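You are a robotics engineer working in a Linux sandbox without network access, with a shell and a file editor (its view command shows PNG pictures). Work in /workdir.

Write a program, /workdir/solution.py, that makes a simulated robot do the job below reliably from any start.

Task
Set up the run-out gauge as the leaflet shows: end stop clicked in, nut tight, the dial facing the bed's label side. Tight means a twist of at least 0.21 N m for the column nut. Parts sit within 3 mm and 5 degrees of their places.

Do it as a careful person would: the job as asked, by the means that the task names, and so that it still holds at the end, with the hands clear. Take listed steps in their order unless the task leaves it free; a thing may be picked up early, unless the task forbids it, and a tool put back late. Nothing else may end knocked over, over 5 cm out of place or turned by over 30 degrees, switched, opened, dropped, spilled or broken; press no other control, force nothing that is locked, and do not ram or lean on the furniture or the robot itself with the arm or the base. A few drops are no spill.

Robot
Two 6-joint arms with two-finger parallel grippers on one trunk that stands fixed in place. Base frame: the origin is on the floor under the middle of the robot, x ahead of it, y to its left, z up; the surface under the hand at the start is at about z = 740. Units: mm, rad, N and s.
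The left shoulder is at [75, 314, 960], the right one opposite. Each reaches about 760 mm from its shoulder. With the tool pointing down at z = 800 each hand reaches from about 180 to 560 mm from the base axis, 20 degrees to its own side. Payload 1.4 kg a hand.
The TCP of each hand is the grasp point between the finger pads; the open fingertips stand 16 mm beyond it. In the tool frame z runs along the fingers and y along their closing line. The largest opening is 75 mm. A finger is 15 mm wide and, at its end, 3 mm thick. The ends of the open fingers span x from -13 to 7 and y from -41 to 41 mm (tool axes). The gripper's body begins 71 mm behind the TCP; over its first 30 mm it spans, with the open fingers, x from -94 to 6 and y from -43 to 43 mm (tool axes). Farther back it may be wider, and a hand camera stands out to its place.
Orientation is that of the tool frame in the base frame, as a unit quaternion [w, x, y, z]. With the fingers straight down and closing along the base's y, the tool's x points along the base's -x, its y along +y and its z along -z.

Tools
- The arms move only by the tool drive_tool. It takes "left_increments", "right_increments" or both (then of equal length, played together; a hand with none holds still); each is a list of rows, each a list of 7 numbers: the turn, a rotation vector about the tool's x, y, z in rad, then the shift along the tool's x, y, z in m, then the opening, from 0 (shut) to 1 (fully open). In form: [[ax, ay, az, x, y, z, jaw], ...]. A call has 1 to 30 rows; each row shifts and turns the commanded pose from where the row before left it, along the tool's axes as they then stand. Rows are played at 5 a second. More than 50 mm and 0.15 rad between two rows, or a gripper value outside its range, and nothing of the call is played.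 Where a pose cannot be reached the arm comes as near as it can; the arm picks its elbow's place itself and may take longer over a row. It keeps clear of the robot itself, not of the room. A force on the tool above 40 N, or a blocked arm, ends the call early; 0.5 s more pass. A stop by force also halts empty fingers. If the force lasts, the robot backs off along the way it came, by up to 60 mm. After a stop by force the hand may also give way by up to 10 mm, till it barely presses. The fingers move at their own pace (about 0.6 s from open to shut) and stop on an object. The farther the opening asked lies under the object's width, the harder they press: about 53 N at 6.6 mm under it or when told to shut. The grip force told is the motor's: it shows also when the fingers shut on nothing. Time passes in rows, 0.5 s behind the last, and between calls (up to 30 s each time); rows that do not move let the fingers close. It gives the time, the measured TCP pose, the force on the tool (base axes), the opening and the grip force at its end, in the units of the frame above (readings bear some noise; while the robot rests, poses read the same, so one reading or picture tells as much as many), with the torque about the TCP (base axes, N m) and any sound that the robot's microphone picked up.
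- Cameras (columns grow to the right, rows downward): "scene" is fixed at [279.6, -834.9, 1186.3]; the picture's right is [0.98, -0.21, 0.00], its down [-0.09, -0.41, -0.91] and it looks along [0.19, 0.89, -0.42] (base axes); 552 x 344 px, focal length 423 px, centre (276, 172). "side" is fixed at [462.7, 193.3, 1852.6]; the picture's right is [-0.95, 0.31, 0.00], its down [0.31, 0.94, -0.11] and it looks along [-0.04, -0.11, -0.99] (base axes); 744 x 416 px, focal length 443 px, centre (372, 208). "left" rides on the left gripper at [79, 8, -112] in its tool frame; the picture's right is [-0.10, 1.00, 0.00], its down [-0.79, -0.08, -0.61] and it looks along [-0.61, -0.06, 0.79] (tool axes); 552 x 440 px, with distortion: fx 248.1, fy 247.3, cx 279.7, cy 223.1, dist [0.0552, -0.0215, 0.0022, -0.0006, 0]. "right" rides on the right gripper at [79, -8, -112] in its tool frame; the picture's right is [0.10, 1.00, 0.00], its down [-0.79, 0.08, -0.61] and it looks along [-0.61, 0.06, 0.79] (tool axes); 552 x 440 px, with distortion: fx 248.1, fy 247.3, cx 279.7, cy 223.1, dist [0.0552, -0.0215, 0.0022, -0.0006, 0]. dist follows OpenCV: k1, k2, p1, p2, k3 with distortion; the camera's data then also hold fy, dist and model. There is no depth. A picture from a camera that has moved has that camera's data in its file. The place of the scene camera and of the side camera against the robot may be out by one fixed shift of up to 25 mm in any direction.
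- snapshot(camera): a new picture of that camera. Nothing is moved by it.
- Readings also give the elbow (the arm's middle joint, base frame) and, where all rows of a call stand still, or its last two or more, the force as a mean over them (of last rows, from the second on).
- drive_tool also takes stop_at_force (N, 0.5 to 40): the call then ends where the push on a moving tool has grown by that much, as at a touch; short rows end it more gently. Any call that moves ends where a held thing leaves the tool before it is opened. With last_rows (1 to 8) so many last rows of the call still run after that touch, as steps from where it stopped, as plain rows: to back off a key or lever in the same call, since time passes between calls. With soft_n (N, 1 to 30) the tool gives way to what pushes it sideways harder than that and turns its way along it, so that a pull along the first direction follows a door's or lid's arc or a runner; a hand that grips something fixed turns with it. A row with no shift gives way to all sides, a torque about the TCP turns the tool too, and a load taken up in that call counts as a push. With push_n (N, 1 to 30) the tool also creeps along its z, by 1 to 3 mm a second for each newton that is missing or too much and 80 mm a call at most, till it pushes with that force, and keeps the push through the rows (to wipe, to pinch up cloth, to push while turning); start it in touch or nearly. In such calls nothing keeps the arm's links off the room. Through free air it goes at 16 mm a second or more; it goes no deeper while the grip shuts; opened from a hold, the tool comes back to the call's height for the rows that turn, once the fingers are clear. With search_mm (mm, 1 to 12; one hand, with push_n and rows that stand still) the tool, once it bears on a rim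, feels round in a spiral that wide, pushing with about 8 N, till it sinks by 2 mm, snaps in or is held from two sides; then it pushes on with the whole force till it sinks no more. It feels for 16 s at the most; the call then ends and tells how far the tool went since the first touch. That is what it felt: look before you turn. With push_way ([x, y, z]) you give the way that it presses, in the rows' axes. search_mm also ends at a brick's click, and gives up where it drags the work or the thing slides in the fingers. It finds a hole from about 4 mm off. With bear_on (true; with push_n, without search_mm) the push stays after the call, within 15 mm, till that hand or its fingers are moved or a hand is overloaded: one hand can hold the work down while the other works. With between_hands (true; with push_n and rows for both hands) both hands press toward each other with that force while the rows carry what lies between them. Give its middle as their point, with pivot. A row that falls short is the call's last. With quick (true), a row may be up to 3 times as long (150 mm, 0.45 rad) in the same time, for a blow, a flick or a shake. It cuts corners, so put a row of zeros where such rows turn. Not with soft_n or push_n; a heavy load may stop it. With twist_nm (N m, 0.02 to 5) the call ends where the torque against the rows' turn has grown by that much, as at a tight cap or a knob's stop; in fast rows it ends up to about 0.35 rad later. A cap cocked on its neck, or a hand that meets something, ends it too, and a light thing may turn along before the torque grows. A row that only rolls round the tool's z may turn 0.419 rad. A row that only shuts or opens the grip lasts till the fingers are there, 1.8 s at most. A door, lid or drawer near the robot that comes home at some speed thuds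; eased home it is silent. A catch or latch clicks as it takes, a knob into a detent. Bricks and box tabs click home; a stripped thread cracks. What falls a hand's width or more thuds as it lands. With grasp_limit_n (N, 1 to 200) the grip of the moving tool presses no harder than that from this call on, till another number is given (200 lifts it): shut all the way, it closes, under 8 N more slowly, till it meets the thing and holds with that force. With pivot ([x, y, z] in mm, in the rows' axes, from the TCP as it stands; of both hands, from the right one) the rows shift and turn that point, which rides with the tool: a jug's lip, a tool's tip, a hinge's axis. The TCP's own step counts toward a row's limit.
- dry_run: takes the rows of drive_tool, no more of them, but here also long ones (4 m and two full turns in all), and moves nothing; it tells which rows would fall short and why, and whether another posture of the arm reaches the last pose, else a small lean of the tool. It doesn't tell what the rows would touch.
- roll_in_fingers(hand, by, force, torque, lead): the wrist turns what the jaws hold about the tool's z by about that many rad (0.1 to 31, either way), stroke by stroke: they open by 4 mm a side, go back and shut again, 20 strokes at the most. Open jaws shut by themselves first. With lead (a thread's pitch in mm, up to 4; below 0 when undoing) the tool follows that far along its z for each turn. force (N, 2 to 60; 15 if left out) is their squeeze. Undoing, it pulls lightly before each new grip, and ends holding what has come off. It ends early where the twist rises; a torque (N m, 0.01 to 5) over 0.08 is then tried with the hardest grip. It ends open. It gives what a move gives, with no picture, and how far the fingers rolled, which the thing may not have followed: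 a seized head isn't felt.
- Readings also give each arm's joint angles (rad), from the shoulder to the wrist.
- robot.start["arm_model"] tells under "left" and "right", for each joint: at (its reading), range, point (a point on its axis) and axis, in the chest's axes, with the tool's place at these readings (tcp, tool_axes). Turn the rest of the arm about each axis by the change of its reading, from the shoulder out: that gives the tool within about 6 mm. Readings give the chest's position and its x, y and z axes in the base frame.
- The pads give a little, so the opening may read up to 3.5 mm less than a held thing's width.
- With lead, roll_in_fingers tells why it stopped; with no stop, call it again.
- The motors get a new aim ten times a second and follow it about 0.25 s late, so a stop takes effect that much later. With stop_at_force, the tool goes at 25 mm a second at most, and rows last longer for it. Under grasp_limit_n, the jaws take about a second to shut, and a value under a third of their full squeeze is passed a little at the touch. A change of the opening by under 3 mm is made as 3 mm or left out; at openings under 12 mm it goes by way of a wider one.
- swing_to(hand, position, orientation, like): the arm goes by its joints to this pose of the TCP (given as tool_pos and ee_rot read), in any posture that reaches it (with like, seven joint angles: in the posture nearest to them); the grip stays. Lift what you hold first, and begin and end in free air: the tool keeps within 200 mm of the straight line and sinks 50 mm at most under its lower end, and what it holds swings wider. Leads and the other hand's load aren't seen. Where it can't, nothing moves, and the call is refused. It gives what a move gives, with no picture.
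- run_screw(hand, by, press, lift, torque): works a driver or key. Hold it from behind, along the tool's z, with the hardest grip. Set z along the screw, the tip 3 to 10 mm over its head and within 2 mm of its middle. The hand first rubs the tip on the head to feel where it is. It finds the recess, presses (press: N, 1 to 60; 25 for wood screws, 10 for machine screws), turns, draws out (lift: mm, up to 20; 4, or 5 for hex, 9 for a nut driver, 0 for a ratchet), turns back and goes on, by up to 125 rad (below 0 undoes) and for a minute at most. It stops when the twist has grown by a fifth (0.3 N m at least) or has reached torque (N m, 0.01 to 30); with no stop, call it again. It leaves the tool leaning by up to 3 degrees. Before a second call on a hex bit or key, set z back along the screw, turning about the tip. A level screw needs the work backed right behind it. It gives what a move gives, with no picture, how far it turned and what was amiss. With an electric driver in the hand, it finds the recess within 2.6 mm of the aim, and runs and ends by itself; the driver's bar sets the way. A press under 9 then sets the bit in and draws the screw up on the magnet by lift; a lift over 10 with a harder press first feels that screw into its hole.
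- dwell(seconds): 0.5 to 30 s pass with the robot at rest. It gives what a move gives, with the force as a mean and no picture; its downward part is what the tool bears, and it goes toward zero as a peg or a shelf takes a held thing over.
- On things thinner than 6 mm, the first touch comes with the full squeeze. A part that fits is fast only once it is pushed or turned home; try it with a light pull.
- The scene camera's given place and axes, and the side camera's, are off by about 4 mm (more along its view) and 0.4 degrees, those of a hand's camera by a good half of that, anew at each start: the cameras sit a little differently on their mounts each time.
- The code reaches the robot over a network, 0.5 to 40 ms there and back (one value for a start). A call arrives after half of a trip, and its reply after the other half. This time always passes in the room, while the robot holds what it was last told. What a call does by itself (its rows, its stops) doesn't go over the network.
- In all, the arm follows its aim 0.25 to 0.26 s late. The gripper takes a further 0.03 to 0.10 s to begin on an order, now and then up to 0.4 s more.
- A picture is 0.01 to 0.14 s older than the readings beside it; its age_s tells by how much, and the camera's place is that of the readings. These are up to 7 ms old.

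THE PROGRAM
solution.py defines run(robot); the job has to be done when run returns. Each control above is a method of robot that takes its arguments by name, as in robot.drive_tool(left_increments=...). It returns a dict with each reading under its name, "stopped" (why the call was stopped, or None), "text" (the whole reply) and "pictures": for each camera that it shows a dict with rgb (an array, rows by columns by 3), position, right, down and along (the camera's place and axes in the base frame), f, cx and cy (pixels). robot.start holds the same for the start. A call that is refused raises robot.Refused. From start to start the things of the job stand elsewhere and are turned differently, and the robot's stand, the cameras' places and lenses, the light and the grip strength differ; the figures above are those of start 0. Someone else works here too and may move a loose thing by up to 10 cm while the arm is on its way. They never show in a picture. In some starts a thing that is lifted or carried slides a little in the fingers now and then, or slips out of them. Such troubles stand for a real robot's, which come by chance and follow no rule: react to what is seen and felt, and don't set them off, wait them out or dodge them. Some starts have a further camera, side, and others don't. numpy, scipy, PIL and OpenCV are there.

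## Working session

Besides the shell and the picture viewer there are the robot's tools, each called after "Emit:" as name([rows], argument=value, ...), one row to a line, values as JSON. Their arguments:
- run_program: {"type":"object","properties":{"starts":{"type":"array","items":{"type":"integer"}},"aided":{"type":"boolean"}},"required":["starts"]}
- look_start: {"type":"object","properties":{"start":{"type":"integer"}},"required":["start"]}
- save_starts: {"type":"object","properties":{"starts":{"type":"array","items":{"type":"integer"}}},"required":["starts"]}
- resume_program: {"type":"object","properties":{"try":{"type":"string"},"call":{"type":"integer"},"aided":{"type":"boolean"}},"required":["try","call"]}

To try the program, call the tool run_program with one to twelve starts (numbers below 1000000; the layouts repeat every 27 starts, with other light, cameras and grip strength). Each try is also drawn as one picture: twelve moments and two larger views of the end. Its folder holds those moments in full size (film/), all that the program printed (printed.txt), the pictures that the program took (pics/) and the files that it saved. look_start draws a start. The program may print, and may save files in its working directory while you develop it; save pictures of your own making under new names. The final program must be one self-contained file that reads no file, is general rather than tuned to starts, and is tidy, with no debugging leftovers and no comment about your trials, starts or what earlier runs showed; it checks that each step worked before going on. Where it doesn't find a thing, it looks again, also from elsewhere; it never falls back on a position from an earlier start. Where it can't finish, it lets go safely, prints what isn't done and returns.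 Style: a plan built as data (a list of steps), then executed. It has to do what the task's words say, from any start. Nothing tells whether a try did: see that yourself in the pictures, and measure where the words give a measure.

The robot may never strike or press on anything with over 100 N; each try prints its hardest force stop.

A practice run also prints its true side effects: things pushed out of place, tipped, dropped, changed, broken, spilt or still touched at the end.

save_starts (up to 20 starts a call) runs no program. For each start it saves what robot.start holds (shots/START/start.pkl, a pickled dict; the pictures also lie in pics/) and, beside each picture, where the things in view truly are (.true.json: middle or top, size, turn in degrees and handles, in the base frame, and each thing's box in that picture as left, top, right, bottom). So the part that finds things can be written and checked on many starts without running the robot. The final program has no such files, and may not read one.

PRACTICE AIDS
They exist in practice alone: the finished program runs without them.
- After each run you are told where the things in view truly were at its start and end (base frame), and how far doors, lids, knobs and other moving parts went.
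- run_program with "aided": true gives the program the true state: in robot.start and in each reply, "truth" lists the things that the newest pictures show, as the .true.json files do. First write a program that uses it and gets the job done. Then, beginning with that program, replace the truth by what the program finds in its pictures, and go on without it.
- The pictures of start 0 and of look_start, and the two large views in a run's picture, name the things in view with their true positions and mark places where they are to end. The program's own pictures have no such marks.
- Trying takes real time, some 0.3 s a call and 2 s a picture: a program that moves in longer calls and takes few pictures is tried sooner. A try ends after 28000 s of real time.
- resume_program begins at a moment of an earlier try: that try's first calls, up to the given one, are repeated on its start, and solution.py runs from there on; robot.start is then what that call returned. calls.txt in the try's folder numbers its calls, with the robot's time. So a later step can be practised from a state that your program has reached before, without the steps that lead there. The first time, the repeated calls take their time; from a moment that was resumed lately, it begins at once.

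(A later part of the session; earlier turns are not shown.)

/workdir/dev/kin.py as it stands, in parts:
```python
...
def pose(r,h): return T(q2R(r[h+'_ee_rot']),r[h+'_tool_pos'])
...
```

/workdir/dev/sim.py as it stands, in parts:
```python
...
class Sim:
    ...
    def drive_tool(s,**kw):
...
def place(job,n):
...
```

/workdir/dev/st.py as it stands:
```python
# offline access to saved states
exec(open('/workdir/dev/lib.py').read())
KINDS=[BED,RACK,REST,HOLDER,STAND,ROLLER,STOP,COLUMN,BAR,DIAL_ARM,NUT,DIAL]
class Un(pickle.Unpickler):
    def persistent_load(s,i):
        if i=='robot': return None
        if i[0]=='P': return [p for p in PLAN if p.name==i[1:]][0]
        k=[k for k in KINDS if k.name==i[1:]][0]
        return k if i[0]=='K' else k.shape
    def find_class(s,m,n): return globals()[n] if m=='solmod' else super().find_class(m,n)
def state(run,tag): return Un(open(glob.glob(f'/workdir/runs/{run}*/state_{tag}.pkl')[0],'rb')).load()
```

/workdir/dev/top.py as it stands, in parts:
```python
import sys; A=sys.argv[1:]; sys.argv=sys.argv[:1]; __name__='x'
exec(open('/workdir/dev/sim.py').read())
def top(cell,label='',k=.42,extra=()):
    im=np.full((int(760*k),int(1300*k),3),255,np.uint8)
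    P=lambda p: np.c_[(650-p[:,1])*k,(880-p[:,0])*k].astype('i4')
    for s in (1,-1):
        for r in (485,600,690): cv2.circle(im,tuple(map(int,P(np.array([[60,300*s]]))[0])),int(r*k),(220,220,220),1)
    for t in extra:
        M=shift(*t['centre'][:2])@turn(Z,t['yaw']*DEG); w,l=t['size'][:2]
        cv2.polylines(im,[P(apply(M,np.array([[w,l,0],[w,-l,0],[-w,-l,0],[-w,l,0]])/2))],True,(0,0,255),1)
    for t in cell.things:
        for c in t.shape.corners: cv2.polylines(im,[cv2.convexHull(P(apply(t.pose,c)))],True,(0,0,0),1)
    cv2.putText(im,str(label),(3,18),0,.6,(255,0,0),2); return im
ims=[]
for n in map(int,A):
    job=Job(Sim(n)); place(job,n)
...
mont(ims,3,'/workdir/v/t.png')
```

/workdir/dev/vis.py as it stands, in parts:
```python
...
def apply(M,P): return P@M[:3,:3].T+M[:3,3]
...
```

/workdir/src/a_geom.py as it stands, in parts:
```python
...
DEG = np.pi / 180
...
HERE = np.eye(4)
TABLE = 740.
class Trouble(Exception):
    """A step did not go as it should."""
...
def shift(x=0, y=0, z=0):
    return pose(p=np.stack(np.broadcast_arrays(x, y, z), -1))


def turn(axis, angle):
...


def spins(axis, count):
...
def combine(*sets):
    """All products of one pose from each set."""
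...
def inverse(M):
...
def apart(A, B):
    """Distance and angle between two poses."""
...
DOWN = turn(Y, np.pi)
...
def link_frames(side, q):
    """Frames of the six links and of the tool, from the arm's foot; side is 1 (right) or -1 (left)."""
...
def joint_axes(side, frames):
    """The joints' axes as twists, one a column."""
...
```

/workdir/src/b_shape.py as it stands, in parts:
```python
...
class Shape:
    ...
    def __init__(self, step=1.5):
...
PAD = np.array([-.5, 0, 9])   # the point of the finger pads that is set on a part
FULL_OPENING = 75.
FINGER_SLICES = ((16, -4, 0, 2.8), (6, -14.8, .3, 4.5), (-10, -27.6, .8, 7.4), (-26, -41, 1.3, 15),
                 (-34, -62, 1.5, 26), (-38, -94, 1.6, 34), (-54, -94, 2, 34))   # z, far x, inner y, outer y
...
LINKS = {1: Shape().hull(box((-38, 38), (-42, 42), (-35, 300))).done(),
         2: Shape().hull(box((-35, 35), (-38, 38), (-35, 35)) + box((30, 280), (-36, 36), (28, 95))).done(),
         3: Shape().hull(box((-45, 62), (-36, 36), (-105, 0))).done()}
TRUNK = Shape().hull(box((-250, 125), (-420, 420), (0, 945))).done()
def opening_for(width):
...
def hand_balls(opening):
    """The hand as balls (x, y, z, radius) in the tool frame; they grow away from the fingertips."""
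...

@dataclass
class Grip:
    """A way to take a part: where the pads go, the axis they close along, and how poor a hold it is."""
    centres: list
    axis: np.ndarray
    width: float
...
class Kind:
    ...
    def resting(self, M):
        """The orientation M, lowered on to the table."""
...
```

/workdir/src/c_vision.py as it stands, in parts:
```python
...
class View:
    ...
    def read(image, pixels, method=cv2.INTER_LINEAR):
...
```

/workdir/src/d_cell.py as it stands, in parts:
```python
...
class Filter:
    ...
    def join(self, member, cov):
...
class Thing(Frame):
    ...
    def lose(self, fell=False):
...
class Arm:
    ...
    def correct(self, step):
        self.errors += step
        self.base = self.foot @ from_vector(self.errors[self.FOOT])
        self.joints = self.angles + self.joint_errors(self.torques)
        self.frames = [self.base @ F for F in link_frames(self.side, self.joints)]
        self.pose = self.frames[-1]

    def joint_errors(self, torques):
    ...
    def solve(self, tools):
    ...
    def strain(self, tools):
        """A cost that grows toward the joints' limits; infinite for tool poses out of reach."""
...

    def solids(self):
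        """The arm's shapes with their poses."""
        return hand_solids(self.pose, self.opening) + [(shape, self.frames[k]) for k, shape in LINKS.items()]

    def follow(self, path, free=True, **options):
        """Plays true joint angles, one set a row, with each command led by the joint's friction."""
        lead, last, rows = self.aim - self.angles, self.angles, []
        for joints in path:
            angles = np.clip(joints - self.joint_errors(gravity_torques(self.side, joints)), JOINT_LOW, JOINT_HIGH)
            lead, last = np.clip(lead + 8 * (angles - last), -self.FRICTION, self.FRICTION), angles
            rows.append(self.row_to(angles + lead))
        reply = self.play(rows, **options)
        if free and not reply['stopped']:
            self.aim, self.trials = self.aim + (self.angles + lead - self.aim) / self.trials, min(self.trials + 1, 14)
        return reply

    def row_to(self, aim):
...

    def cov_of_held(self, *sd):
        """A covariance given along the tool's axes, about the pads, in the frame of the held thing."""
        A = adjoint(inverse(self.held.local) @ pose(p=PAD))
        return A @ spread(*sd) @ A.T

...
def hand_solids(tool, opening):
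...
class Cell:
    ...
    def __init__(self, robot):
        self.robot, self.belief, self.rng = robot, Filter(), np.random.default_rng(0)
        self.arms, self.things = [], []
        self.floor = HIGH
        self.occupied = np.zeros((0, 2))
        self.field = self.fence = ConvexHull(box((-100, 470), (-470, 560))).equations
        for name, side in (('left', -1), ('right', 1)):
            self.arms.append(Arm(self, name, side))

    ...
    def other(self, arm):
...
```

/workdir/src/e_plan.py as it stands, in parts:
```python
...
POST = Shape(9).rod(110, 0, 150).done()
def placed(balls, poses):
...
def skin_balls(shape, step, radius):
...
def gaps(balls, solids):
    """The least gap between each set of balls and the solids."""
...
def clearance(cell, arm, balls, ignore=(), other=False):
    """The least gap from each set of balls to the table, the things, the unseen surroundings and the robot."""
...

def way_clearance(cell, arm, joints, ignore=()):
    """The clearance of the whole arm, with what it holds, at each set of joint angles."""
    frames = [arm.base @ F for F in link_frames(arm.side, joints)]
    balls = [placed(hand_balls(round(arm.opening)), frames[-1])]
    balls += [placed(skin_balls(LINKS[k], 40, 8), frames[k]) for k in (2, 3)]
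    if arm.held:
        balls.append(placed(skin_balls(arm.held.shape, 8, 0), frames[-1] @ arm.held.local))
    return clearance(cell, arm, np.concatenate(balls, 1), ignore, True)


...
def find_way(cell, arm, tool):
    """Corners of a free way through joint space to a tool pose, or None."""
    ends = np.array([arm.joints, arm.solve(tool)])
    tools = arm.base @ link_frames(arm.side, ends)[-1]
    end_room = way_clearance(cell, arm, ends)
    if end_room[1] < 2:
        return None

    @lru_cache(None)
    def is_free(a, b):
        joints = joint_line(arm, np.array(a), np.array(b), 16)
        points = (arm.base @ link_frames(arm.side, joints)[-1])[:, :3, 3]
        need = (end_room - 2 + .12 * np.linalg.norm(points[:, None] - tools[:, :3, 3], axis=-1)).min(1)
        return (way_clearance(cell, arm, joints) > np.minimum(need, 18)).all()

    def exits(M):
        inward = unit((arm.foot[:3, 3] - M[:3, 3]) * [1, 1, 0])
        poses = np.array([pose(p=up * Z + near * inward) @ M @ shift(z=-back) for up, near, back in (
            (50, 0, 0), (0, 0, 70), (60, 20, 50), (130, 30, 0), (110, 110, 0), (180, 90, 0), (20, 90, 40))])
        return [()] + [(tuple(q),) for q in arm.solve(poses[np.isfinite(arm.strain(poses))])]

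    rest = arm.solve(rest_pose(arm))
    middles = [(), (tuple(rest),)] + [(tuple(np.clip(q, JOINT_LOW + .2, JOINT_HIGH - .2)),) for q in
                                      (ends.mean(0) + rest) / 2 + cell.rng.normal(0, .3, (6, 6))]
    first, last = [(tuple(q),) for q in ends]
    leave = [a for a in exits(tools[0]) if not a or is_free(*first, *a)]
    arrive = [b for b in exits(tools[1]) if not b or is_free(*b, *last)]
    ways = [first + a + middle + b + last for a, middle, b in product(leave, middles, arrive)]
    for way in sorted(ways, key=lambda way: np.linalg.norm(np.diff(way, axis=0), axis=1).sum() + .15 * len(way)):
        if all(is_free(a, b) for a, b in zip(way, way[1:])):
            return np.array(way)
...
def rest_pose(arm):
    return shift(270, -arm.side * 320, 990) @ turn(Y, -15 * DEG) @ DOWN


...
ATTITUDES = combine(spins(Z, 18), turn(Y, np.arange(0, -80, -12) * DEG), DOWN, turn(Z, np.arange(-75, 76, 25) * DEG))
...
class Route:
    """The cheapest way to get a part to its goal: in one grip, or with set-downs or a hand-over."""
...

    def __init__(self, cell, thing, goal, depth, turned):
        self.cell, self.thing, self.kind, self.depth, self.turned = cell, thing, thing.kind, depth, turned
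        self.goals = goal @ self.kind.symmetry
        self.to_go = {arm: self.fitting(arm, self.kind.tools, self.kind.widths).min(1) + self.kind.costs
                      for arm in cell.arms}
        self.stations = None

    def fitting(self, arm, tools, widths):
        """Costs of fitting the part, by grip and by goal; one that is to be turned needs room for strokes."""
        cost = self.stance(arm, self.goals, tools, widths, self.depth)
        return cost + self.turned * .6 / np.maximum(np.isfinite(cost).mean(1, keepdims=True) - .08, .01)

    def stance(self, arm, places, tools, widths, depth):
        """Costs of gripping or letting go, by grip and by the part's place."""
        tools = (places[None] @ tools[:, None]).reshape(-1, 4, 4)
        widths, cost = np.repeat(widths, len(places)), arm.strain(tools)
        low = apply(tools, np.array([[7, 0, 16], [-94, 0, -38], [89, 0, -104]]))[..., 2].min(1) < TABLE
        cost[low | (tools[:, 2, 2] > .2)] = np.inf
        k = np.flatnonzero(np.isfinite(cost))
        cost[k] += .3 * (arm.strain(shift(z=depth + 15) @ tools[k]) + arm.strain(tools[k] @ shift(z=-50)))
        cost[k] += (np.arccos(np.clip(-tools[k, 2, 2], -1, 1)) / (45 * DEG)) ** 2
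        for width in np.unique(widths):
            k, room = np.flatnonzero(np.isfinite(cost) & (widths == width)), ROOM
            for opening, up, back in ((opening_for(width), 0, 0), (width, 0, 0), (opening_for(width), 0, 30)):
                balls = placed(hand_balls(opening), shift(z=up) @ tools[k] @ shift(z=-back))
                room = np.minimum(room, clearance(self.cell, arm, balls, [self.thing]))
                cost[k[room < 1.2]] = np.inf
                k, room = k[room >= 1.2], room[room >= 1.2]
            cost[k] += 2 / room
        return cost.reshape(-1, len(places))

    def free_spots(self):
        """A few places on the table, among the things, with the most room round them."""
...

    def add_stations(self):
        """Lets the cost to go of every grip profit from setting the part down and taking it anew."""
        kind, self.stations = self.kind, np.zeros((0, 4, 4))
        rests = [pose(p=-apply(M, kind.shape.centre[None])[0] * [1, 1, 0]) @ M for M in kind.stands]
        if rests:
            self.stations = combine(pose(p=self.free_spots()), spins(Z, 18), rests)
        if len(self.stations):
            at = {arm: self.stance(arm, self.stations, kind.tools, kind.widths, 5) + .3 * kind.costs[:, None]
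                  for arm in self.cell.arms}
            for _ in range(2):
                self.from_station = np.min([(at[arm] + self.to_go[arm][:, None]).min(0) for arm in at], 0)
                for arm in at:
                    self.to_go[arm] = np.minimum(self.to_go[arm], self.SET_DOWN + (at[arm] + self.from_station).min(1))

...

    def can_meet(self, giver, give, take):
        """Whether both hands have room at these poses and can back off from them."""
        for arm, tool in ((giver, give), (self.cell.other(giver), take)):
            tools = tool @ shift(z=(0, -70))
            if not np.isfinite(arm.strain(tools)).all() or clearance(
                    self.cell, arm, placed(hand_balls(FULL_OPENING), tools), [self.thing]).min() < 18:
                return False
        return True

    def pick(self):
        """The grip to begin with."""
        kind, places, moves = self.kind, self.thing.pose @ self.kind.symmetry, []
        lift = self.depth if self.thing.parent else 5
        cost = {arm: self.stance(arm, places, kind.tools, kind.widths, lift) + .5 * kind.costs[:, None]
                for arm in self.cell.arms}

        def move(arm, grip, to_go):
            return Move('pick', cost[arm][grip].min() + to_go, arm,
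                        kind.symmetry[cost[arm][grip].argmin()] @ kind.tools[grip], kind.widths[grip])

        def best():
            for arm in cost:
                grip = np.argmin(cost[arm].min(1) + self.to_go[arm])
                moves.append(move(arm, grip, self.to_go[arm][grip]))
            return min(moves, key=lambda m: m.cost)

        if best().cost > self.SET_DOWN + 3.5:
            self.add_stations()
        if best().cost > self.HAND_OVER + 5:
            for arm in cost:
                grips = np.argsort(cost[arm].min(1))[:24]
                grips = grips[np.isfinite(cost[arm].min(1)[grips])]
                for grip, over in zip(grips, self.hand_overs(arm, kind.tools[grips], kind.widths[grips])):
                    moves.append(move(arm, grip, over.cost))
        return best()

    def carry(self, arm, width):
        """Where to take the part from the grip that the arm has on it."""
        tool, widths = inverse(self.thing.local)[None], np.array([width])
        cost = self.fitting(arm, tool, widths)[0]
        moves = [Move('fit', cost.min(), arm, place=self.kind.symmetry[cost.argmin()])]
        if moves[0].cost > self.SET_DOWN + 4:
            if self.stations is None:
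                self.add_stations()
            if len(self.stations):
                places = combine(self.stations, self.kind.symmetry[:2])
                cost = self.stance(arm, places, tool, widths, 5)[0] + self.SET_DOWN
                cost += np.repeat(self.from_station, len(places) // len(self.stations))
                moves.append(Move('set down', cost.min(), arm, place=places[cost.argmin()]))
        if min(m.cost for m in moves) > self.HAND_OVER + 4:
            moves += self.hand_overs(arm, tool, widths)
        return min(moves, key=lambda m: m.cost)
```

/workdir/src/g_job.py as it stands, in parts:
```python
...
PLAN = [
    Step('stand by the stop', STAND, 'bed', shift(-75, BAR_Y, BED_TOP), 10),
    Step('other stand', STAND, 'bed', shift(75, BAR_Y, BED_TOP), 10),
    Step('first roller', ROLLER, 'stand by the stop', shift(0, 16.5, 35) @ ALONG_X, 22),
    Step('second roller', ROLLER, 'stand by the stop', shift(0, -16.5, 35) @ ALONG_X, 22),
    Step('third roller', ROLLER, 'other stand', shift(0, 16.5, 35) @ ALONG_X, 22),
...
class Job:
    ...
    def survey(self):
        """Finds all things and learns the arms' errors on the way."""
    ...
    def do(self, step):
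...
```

```bash
cd /workdir && cat > dev/why.py <<'E'
import sys; A=sys.argv[1:]; sys.argv=sys.argv[:1]; __name__='x'
exec(open('/workdir/dev/sim.py').read())
def parts(cell,arm,balls,ignore):
    out={t.kind.name:gaps(balls,[(t.shape,t.pose)])[0] for t in cell.things if t not in ignore}
    h=balls[...,2]-TABLE; o=(balls[...,:2]@cell.fence[:,:2].T+cell.fence[:,2]).max(-1)
    out['table']=(h-balls[...,3]).min(); out['fence']=(np.maximum(75+h/4-o,h-310)-balls[...,3]).min(); out['other']=gaps(balls,cell.other(arm).solids())[0]
    out['trunk']=gaps(balls,[(TRUNK,HERE)]+[(POST,a.foot) for a in cell.arms])[0]
    return ' '.join('%s %.0f'%kv for kv in sorted(out.items(),key=lambda kv:kv[1])[:2])
_fw=find_way; LAST=[]
def find_way(cell,arm,tool):
    w=_fw(cell,arm,tool)
    if w is None: LAST[:]=[arm,tool]
    return w
def wayballs(arm,joints):
    frames=[arm.base@F for F in link_frames(arm.side,joints)]
    b={'hand':placed(hand_balls(round(arm.opening)),frames[-1]),**{k:placed(skin_balls(LINKS[k],40,8),frames[k]) for k in (2,3)}}
    if arm.held: b['held']=placed(skin_balls(arm.held.shape,8,0),frames[-1]@arm.held.local)
    return b
for n in map(int,A):
    job=Job(Sim(n)); place(job,n); cell=job.cell
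    try:
        job.survey()
        for step in PLAN: job.do(step)
        print(n,'ok')
    except Trouble as e:
        print('---',n,step.name,e)
        if 'free way' in str(e):
            arm,tool=LAST; print('tilt',np.arccos(-tool[2,2])/DEG,'strain',arm.strain(tool),arm.solve(tool),'from',arm.joints)
            for q in (arm.joints,arm.solve(tool)): print({k:parts(cell,arm,b,[arm.held]) for k,b in wayballs(arm,q[None]).items()})
            continue
        th=[t for t in cell.things if t.kind is step.kind and not t.fitted][0]; k=th.kind
        route=Route(cell,th,job.built[step.base].pose@step.goal,step.depth,step.seat=='screw')
        for arm in cell.arms:
            T=combine(th.pose,k.symmetry,k.tools); W=np.tile(k.widths,len(k.symmetry)); ok=np.isfinite(arm.strain(T))&(T[:,2,2]<-.5)
            st=route.stance(arm,th.pose@k.symmetry,k.tools,k.widths,5)
            print(arm.name,'reachable',ok.sum(),'stance',np.isfinite(st).sum(),'fit',np.isfinite(route.to_go[arm]).sum(),route.to_go[arm].min())
            R=[(clearance(cell,arm,placed(hand_balls(opening_for(w)),t[None]),[th])[0],t,w) for t,w in zip(T[ok],W[ok])]
            for c,t,w in sorted(R,key=lambda r:-r[0])[:4]: print('   tilt %.0f w %.0f'%(np.arccos(-t[2,2])/DEG,w),parts(cell,arm,placed(hand_balls(opening_for(w)),t[None]),[th]),'up',arm.strain(shift(z=20)@t),'back',arm.strain(t@shift(z=-50)))
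        route.add_stations(); print('stations',len(route.stations),np.isfinite(route.from_station).sum() if len(route.stations) else 0)
E
(OMP_NUM_THREADS=1 python dev/why.py 1 9 23 10 > /tmp/a.txt 2>&1 &  OMP_NUM_THREADS=1 python dev/why.py 13 15 17 18 > /tmp/b.txt 2>&1; wait); cat /tmp/a.txt /tmp/b.txt
```

```text
--- 1 dial no hand can grip the dial
left reachable 0 stance 0 fit 122 0.9255318087165146
right reachable 17 stance 0 fit 131 0.8318300354725418
   tilt 45 w 55 roller stand 1 table 1 up 0.31917867492512486 back 0.2904111122047115
   tilt 30 w 55 holder 1 table 2 up 0.558409252527931 back 0.3230198484962834
   tilt 38 w 55 test bar 0 table 1 up 0.47428878854276885 back 0.3481578580399607
   tilt 38 w 55 holder -1 table 1 up 0.28428193800930646 back 0.2489191735881157
stations 144 72
--- 9 nut no free way for the left hand
tilt 52.5166936425754 strain 0.20066222961683378 [ 0.43  0.67  1.52  0.04  1.44 -0.11] from [1.17 1.31 0.78 0.13 1.62 0.03]
{'hand': 'bed 25 roller rack 25', 2: 'bed 25 roller rack 25', 3: 'other 6 bed 25', 'held': 'bed 25 roller rack 25'}
{'hand': 'column 17 bed 25', 2: 'bed 25 roller rack 25', 3: 'bed 25 roller rack 25', 'held': 'column 16 bed 25'}
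--- 23 column no free way for the right hand
tilt 29.9880170226259 strain 0.494041791403909 [ 1.04  1.1   0.69  0.89  1.5  -0.37] from [0.43 0.61 1.45 0.52 1.82 0.2 ]
{'hand': 'bed 25 roller rack 25', 2: 'bed 25 roller rack 25', 3: 'bed 25 roller rack 25', 'held': 'holder 15 bed 25'}
{'hand': 'other 10 bed 25', 2: 'bed 25 roller rack 25', 3: 'other -3 bed 25', 'held': 'bed 15 roller rack 25'}
--- 10 dial arm no hand can grip the dial arm
left reachable 0 stance 0 fit 25 0.9481029874786069
right reachable 0 stance 0 fit 26 0.8953039866776962
stations 72 72
--- 13 dial arm no hand can grip the dial arm
left reachable 0 stance 0 fit 32 0.7856250946524089
right reachable 0 stance 0 fit 19 1.6571458126142287
stations 54 52
--- 15 dial arm no hand can grip the dial arm
left reachable 0 stance 0 fit 30 0.886218947727659
right reachable 0 stance 0 fit 27 1.0049299505858327
stations 54 54
--- 17 dial arm no hand can grip the dial arm
left reachable 0 stance 0 fit 28 0.9475243579180554
right reachable 0 stance 0 fit 33 0.7839745076540526
stations 72 70
--- 18 dial arm no hand can grip the dial arm
left reachable 0 stance 0 fit 29 0.9683566657560563
right reachable 5 stance 0 fit 25 0.9892711165349735
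   tilt 45 w 26 holder -5 table 2 up 0.6221759791121603 back 0.3715425356390327
   tilt 45 w 26 holder -9 table 2 up 0.3939284551851197 back 0.3354200661237865
   tilt 52 w 26 holder -11 table 2 up 0.3597072680169327 back 0.31654424839206446
   tilt 52 w 26 holder -11 table 2 up 0.4564335534613049 back 0.33674496113986857
stations 54 54
```

```bash
cd /workdir
python - <<'E'
p='src/d_cell.py'; s=open(p).read()
a=s.index("            rows.append(self.row_to(angles + lead))"); b=s.index("    def cov_of_held")
s=s[:a]+'''            rows += self.rows_to(angles + lead)
        reply = self.play(rows, **options)
        if free and not reply['stopped']:
            self.aim, self.trials = self.aim + (self.angles + lead - self.aim) / self.trials, min(self.trials + 1, 14)
        return reply

    def rows_to(self, aim, step=45):
        """Rows that take the command on to the given joint angles."""
        distance, angle = apart(*link_frames(self.side, np.array([self.aim, aim]))[-1])
        tools = link_frames(self.side, np.linspace(self.aim, aim, int(max(distance / step, angle / .143)) + 2))[-1]
        self.aim = aim
        return [[*x[3:], *x[:3] / 1000] for x in map(to_vector, inverse(tools[:-1]) @ tools[1:])]

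    def play(self, rows, **options):
        for first in range(0, len(rows), 30):
            chunk = [[*map(float, row), self.jaw] for row in rows[first:first + 30]]
            reply = self.cell.robot.drive_tool(**{f'{self.name}_increments': chunk}, **options)
            self.cell.sounds += str(reply.get('heard') or '')
            for arm in self.cell.arms:
                arm.read(reply)
            if reply['stopped']:
                self.aim = self.angles
                break
        for arm in self.cell.arms:
            if arm.held and arm.opening < arm.width - 5:
                thing, arm.held = arm.held, None
                thing.lose(fell=True)
                raise Trouble(f'the {thing.kind.name} has slipped out of the fingers')
        return reply

    def give(self, joints):
        """How far the joints give way to a newton from below on the fingertips."""
        frames = link_frames(self.side, joints)
        return np.r_[Z, np.cross((frames[-1] @ [*TIP, 1])[:3], Z)] @ joint_axes(self.side, frames) / self.STIFFNESS

    def press(self, force=0):
        """Bears down with the fingertips; with no force the arm relaxes where it is."""
        return self.play(self.rows_to(self.angles - force * self.give(self.angles), 9) + [np.zeros(6)])

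'''+s[b:]
s=s.replace("""        self.arms, self.things = [], []
""","""        self.arms, self.things, self.sounds = [], [], ''
""")
open(p,'w').write(s)

p='src/b_shape.py'; s=open(p).read()
s=s.replace("""FULL_OPENING = 75.
""","""TIP = np.array([1.5, 0, 16])  # the middle of the shut fingers' end
FULL_OPENING = 75.
""")
open(p,'w').write(s)

p='src/e_plan.py'; s=open(p).read()
s=s.replace('''def way_clearance(cell, arm, joints, ignore=()):
    """The clearance of the whole arm, with what it holds, at each set of joint angles."""
    frames = [arm.base @ F for F in link_frames(arm.side, joints)]
    balls = [placed(hand_balls(round(arm.opening)), frames[-1])]
    balls += [placed(skin_balls(LINKS[k], 40, 8), frames[k]) for k in (2, 3)]
''','''def link_balls(frames):
    return np.concatenate([placed(skin_balls(LINKS[k], 40, 8), frames[k]) for k in (2, 3)], 1)


def way_clearance(cell, arm, joints, ignore=()):
    """The clearance of the whole arm, with what it holds, at each set of joint angles."""
    frames = arm.frames_at(joints)
    balls = [placed(hand_balls(round(arm.opening)), frames[-1]), link_balls(frames)]
''')
s=s.replace("tools = arm.base @ link_frames(arm.side, ends)[-1]","tools = arm.frames_at(ends)[-1]")
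s=s.replace("points = (arm.base @ link_frames(arm.side, joints)[-1])[:, :3, 3]","points = arm.frames_at(joints)[-1][:, :3, 3]")
s=s.replace("""    rest = arm.solve(rest_pose(arm))
""","""    rest = arm.solve(shift(45, arm.side * 90) @ rest_pose(arm))
""")
s=s.replace("shift(270, -arm.side * 320, 990) @ turn(Y, -15 * DEG) @ DOWN","shift(230, -arm.side * 400, 990) @ turn(Y, -15 * DEG) @ DOWN")
s=s.replace('''@dataclass
class Move:
    """What to do next with a part: a grip on it (in its frame), and where it is to be first."""
    what: str   # 'pick', 'fit', 'set down' or 'hand over'
''','''def pressing_pose(cell, thing):
    """The arm, and the pose of its shut fingers on a thing's top, that press down with the least give."""
    attitudes = combine(spins(Z, 18), turn(Y, np.arange(0, -45, -4) * DEG), DOWN)
    corners = TIP + np.clip(-40 * attitudes[:, 2, :1], -4, 4) * X
    tools = pose(p=(thing.pose @ shift(z=thing.shape.high[2]))[:3, 3]) @ attitudes @ pose(p=-corners)
    choices = []
    for arm in cell.arms:
        near = tools[np.isfinite(arm.strain(tools) + arm.strain(shift(z=40) @ tools))]
        for tool in near[clearance(cell, arm, placed(hand_balls(0), near), [thing]) > 8]:
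            choices.append((100 * np.linalg.norm(arm.give(arm.solve(tool))) + .3 * arm.strain(tool), arm, tool))
    if not choices:
        raise Trouble(f'no hand can press on the {thing.kind.name}')
    _, arm, tool = min(choices, key=lambda choice: choice[0])
    return arm, inverse(thing.pose) @ tool


@dataclass
class Move:
    """What to do next with a part: a grip on it (in its frame), and where it is to be first."""
    what: str   # 'pick', 'nudge', 'fit', 'set down', 'hand over' or 'turn'
''')
s=s.replace('''    def __init__(self, cell, thing, goal, depth, turned):
        self.cell, self.thing, self.kind, self.depth, self.turned = cell, thing, thing.kind, depth, turned
''','''    def __init__(self, cell, thing, goal, depth):
        self.cell, self.thing, self.kind, self.depth = cell, thing, thing.kind, depth
''')
a=s.index("    def fitting(self"); b=s.index("    def stance(self")
s=s[:a]+s[b:]
s=s.replace('''        self.to_go = {arm: self.fitting(arm, self.kind.tools, self.kind.widths).min(1) + self.kind.costs
                      for arm in cell.arms}''','''        self.to_go = {arm: self.stance(arm, self.goals, self.kind.tools, self.kind.widths, depth).min(1)
                      + self.kind.costs for arm in cell.arms}''')
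s=s.replace("cost = self.fitting(arm, tool, widths)[0]","cost = self.stance(arm, self.goals, tool, widths, self.depth)[0]")
s=s.replace('''            for opening, up, back in ((opening_for(width), 0, 0), (width, 0, 0), (opening_for(width), 0, 30)):
                balls = placed(hand_balls(opening), shift(z=up) @ tools[k] @ shift(z=-back))
''','''            for opening, back in ((opening_for(width), 0), (width, 0), (opening_for(width), 30)):
                balls = placed(hand_balls(opening), tools[k] @ shift(z=-back))
''')
a=s.index("    def can_meet(self"); b=s.index("    def pick(self)")
s=s[:a]+'''    def can_meet(self, giver, give, take):
        """Whether both arms have room at these poses and can back off from them."""
        for arm, tool, facing in ((giver, give, take), (self.cell.other(giver), take, give)):
            tools, other = tool @ shift(z=(0, -70)), self.cell.other(arm)
            if not np.isfinite(arm.strain(tools)).all():
                return False
            links, hand = link_balls(arm.frames_at(arm.solve(tools))), placed(hand_balls(FULL_OPENING), tools)
            if min(gaps(links, other.solids(other.solve(facing))).min(),
                   clearance(self.cell, arm, np.concatenate([links, hand], 1), [self.thing]).min()) < 20:
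                return False
        return True

'''+s[b:]
s=s.replace('''                    moves.append(move(arm, grip, over.cost))
        return best()
''','''                    moves.append(move(arm, grip, over.cost))
        return best() if np.isfinite(best().cost) or self.thing.parent else self.nudge()

    def nudge(self):
        """A push with the shut fingers on one end of a part that swings it round till a hand can grip it."""
        cell, thing, kind, moves = self.cell, self.thing, self.kind, [Move('nudge', np.inf)]
        others = [(t.shape, t.pose) for t in cell.things if t.known and t is not thing]
        for side, end, angle in product((1, -1), (1, -1), np.arange(30, 91, 15) * DEG) if thing.pose[2, 2] > .9 else ():
            touch, pivot = shift(side * (kind.shape.high[0] + 4), end * .78 * kind.shape.high[1], 7.5), shift(
                y=-end * .37 * kind.shape.high[1])
            swing = thing.pose @ pivot @ turn(Z, side * end * np.linspace(-20 * DEG, angle, 12)) @ inverse(pivot)
            if gaps(placed(skin_balls(kind.shape, 8, 0), swing[3:]), others).min() < 4:
                continue
            after = min((self.stance(arm, swing[-1:], kind.tools, kind.widths, 5)[:, 0] + self.to_go[arm]).min()
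                        for arm in cell.arms)
            for arm in cell.arms if np.isfinite(after) else ():
                paths = pose(p=(swing @ touch)[:, :3, 3]) @ ATTITUDES[:, None] @ pose(p=-TIP)
                cost = arm.strain(paths).max(1) + arm.strain(shift(z=30) @ paths[:, 0]) + 3 * ATTITUDES[:, 2, 2]
                for k in np.argsort(cost)[:min(40, np.isfinite(cost).sum())]:
                    balls = placed(hand_balls(0), paths[k])
                    if min(clearance(cell, arm, balls, [thing]).min(), clearance(cell, arm, balls[:1])[0]) > 2:
                        moves.append(Move('nudge', cost[k] + after + angle, arm, inverse(thing.pose) @ paths[k],
                                          place=swing[-1]))
                        break
        return min(moves, key=lambda m: m.cost)

    def strokes(self):
        """The grip that can turn the part furthest about its upright axis, and its lowest and highest angle."""
        best, step = (Move('turn', np.inf), 0, 0), 5 * DEG
        for arm in self.cell.arms:
            costs = self.stance(arm, self.goals[0] @ spins(Z, 72), self.kind.tools, self.kind.widths, self.depth)
            for tool, width, cost in zip(self.kind.tools, self.kind.widths, np.tile(costs, 2)):
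                for first, count in product(np.flatnonzero(np.isfinite(cost[:72])), range(7, 37, 2)):
                    total = cost[first:first + count + 1].max() + 60 / count
                    if total < best[0].cost:
                        best = Move('turn', total, arm, tool, width), first * step, (first + count) * step
        return best

    def put_aside(self, arm):
        """A place on the table where the arm can leave the part, as it would lie if it can."""
        kind, tool = self.kind, inverse(self.thing.local)[None]
        for rests in (kind.stands + kind.falls, [kind.resting(pose(self.thing.pose[:3, :3]))]):
            places = combine(self.on_the_table(rests), kind.symmetry[::max(1, len(kind.symmetry) // 12)])
            cost = self.stance(arm, places, tool, np.array([arm.width]), 5)[0] if len(places) else np.inf
            if np.isfinite(cost).any():
                return Move('set down', cost.min(), arm, place=places[cost.argmin()])
        raise Trouble(f'there is no place to leave the {kind.name}')
''')
s=s.replace('''    def add_stations(self):
        """Lets the cost to go of every grip profit from setting the part down and taking it anew."""
        kind, self.stations = self.kind, np.zeros((0, 4, 4))
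        rests = [pose(p=-apply(M, kind.shape.centre[None])[0] * [1, 1, 0]) @ M for M in kind.stands]
        if rests:
            self.stations = combine(pose(p=self.free_spots()), spins(Z, 18), rests)
''','''    def on_the_table(self, rests):
        """The part at the free spots, turned every way."""
        rests = [pose(p=-apply(M, self.kind.shape.centre[None])[0] * [1, 1, 0]) @ M for M in rests]
        return combine(pose(p=self.free_spots()), spins(Z, 18), rests)

    def add_stations(self):
        """Lets the cost to go of every grip profit from setting the part down and taking it anew."""
        kind, self.stations = self.kind, self.on_the_table(self.kind.stands)
''')
s=s.rstrip('\n')+'\n'
open(p,'w').write(s)

p='src/d_cell.py'; s=open(p).read()
s=s.replace('''        self.frames = [self.base @ F for F in link_frames(self.side, self.joints)]
        self.pose = self.frames[-1]
''','''        self.frames = self.frames_at(self.joints)
        self.pose = self.frames[-1]

    def frames_at(self, joints):
        return [self.base @ F for F in link_frames(self.side, joints)]
''')
s=s.replace('''    def solids(self):
        """The arm's shapes with their poses."""
        return hand_solids(self.pose, self.opening) + [(shape, self.frames[k]) for k, shape in LINKS.items()]
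''','''    def solids(self, joints=None):
        """The arm's shapes with their poses, now or at other joint angles."""
        frames = self.frames if joints is None else self.frames_at(joints)
        return hand_solids(frames[-1], self.opening) + [(shape, frames[k]) for k, shape in LINKS.items()]
''')
open(p,'w').write(s)
E
grep -n "press(" src/*.py
```

```text
src/d_cell.py:249:    def press(self, force=0):
src/g_job.py:166:        arm.press()
src/g_job.py:283:            reply = move.arm.press(force)
src/g_job.py:319:                twist = arm.press(twist=TWIST)[f'{arm.name}_torque'][2]
```

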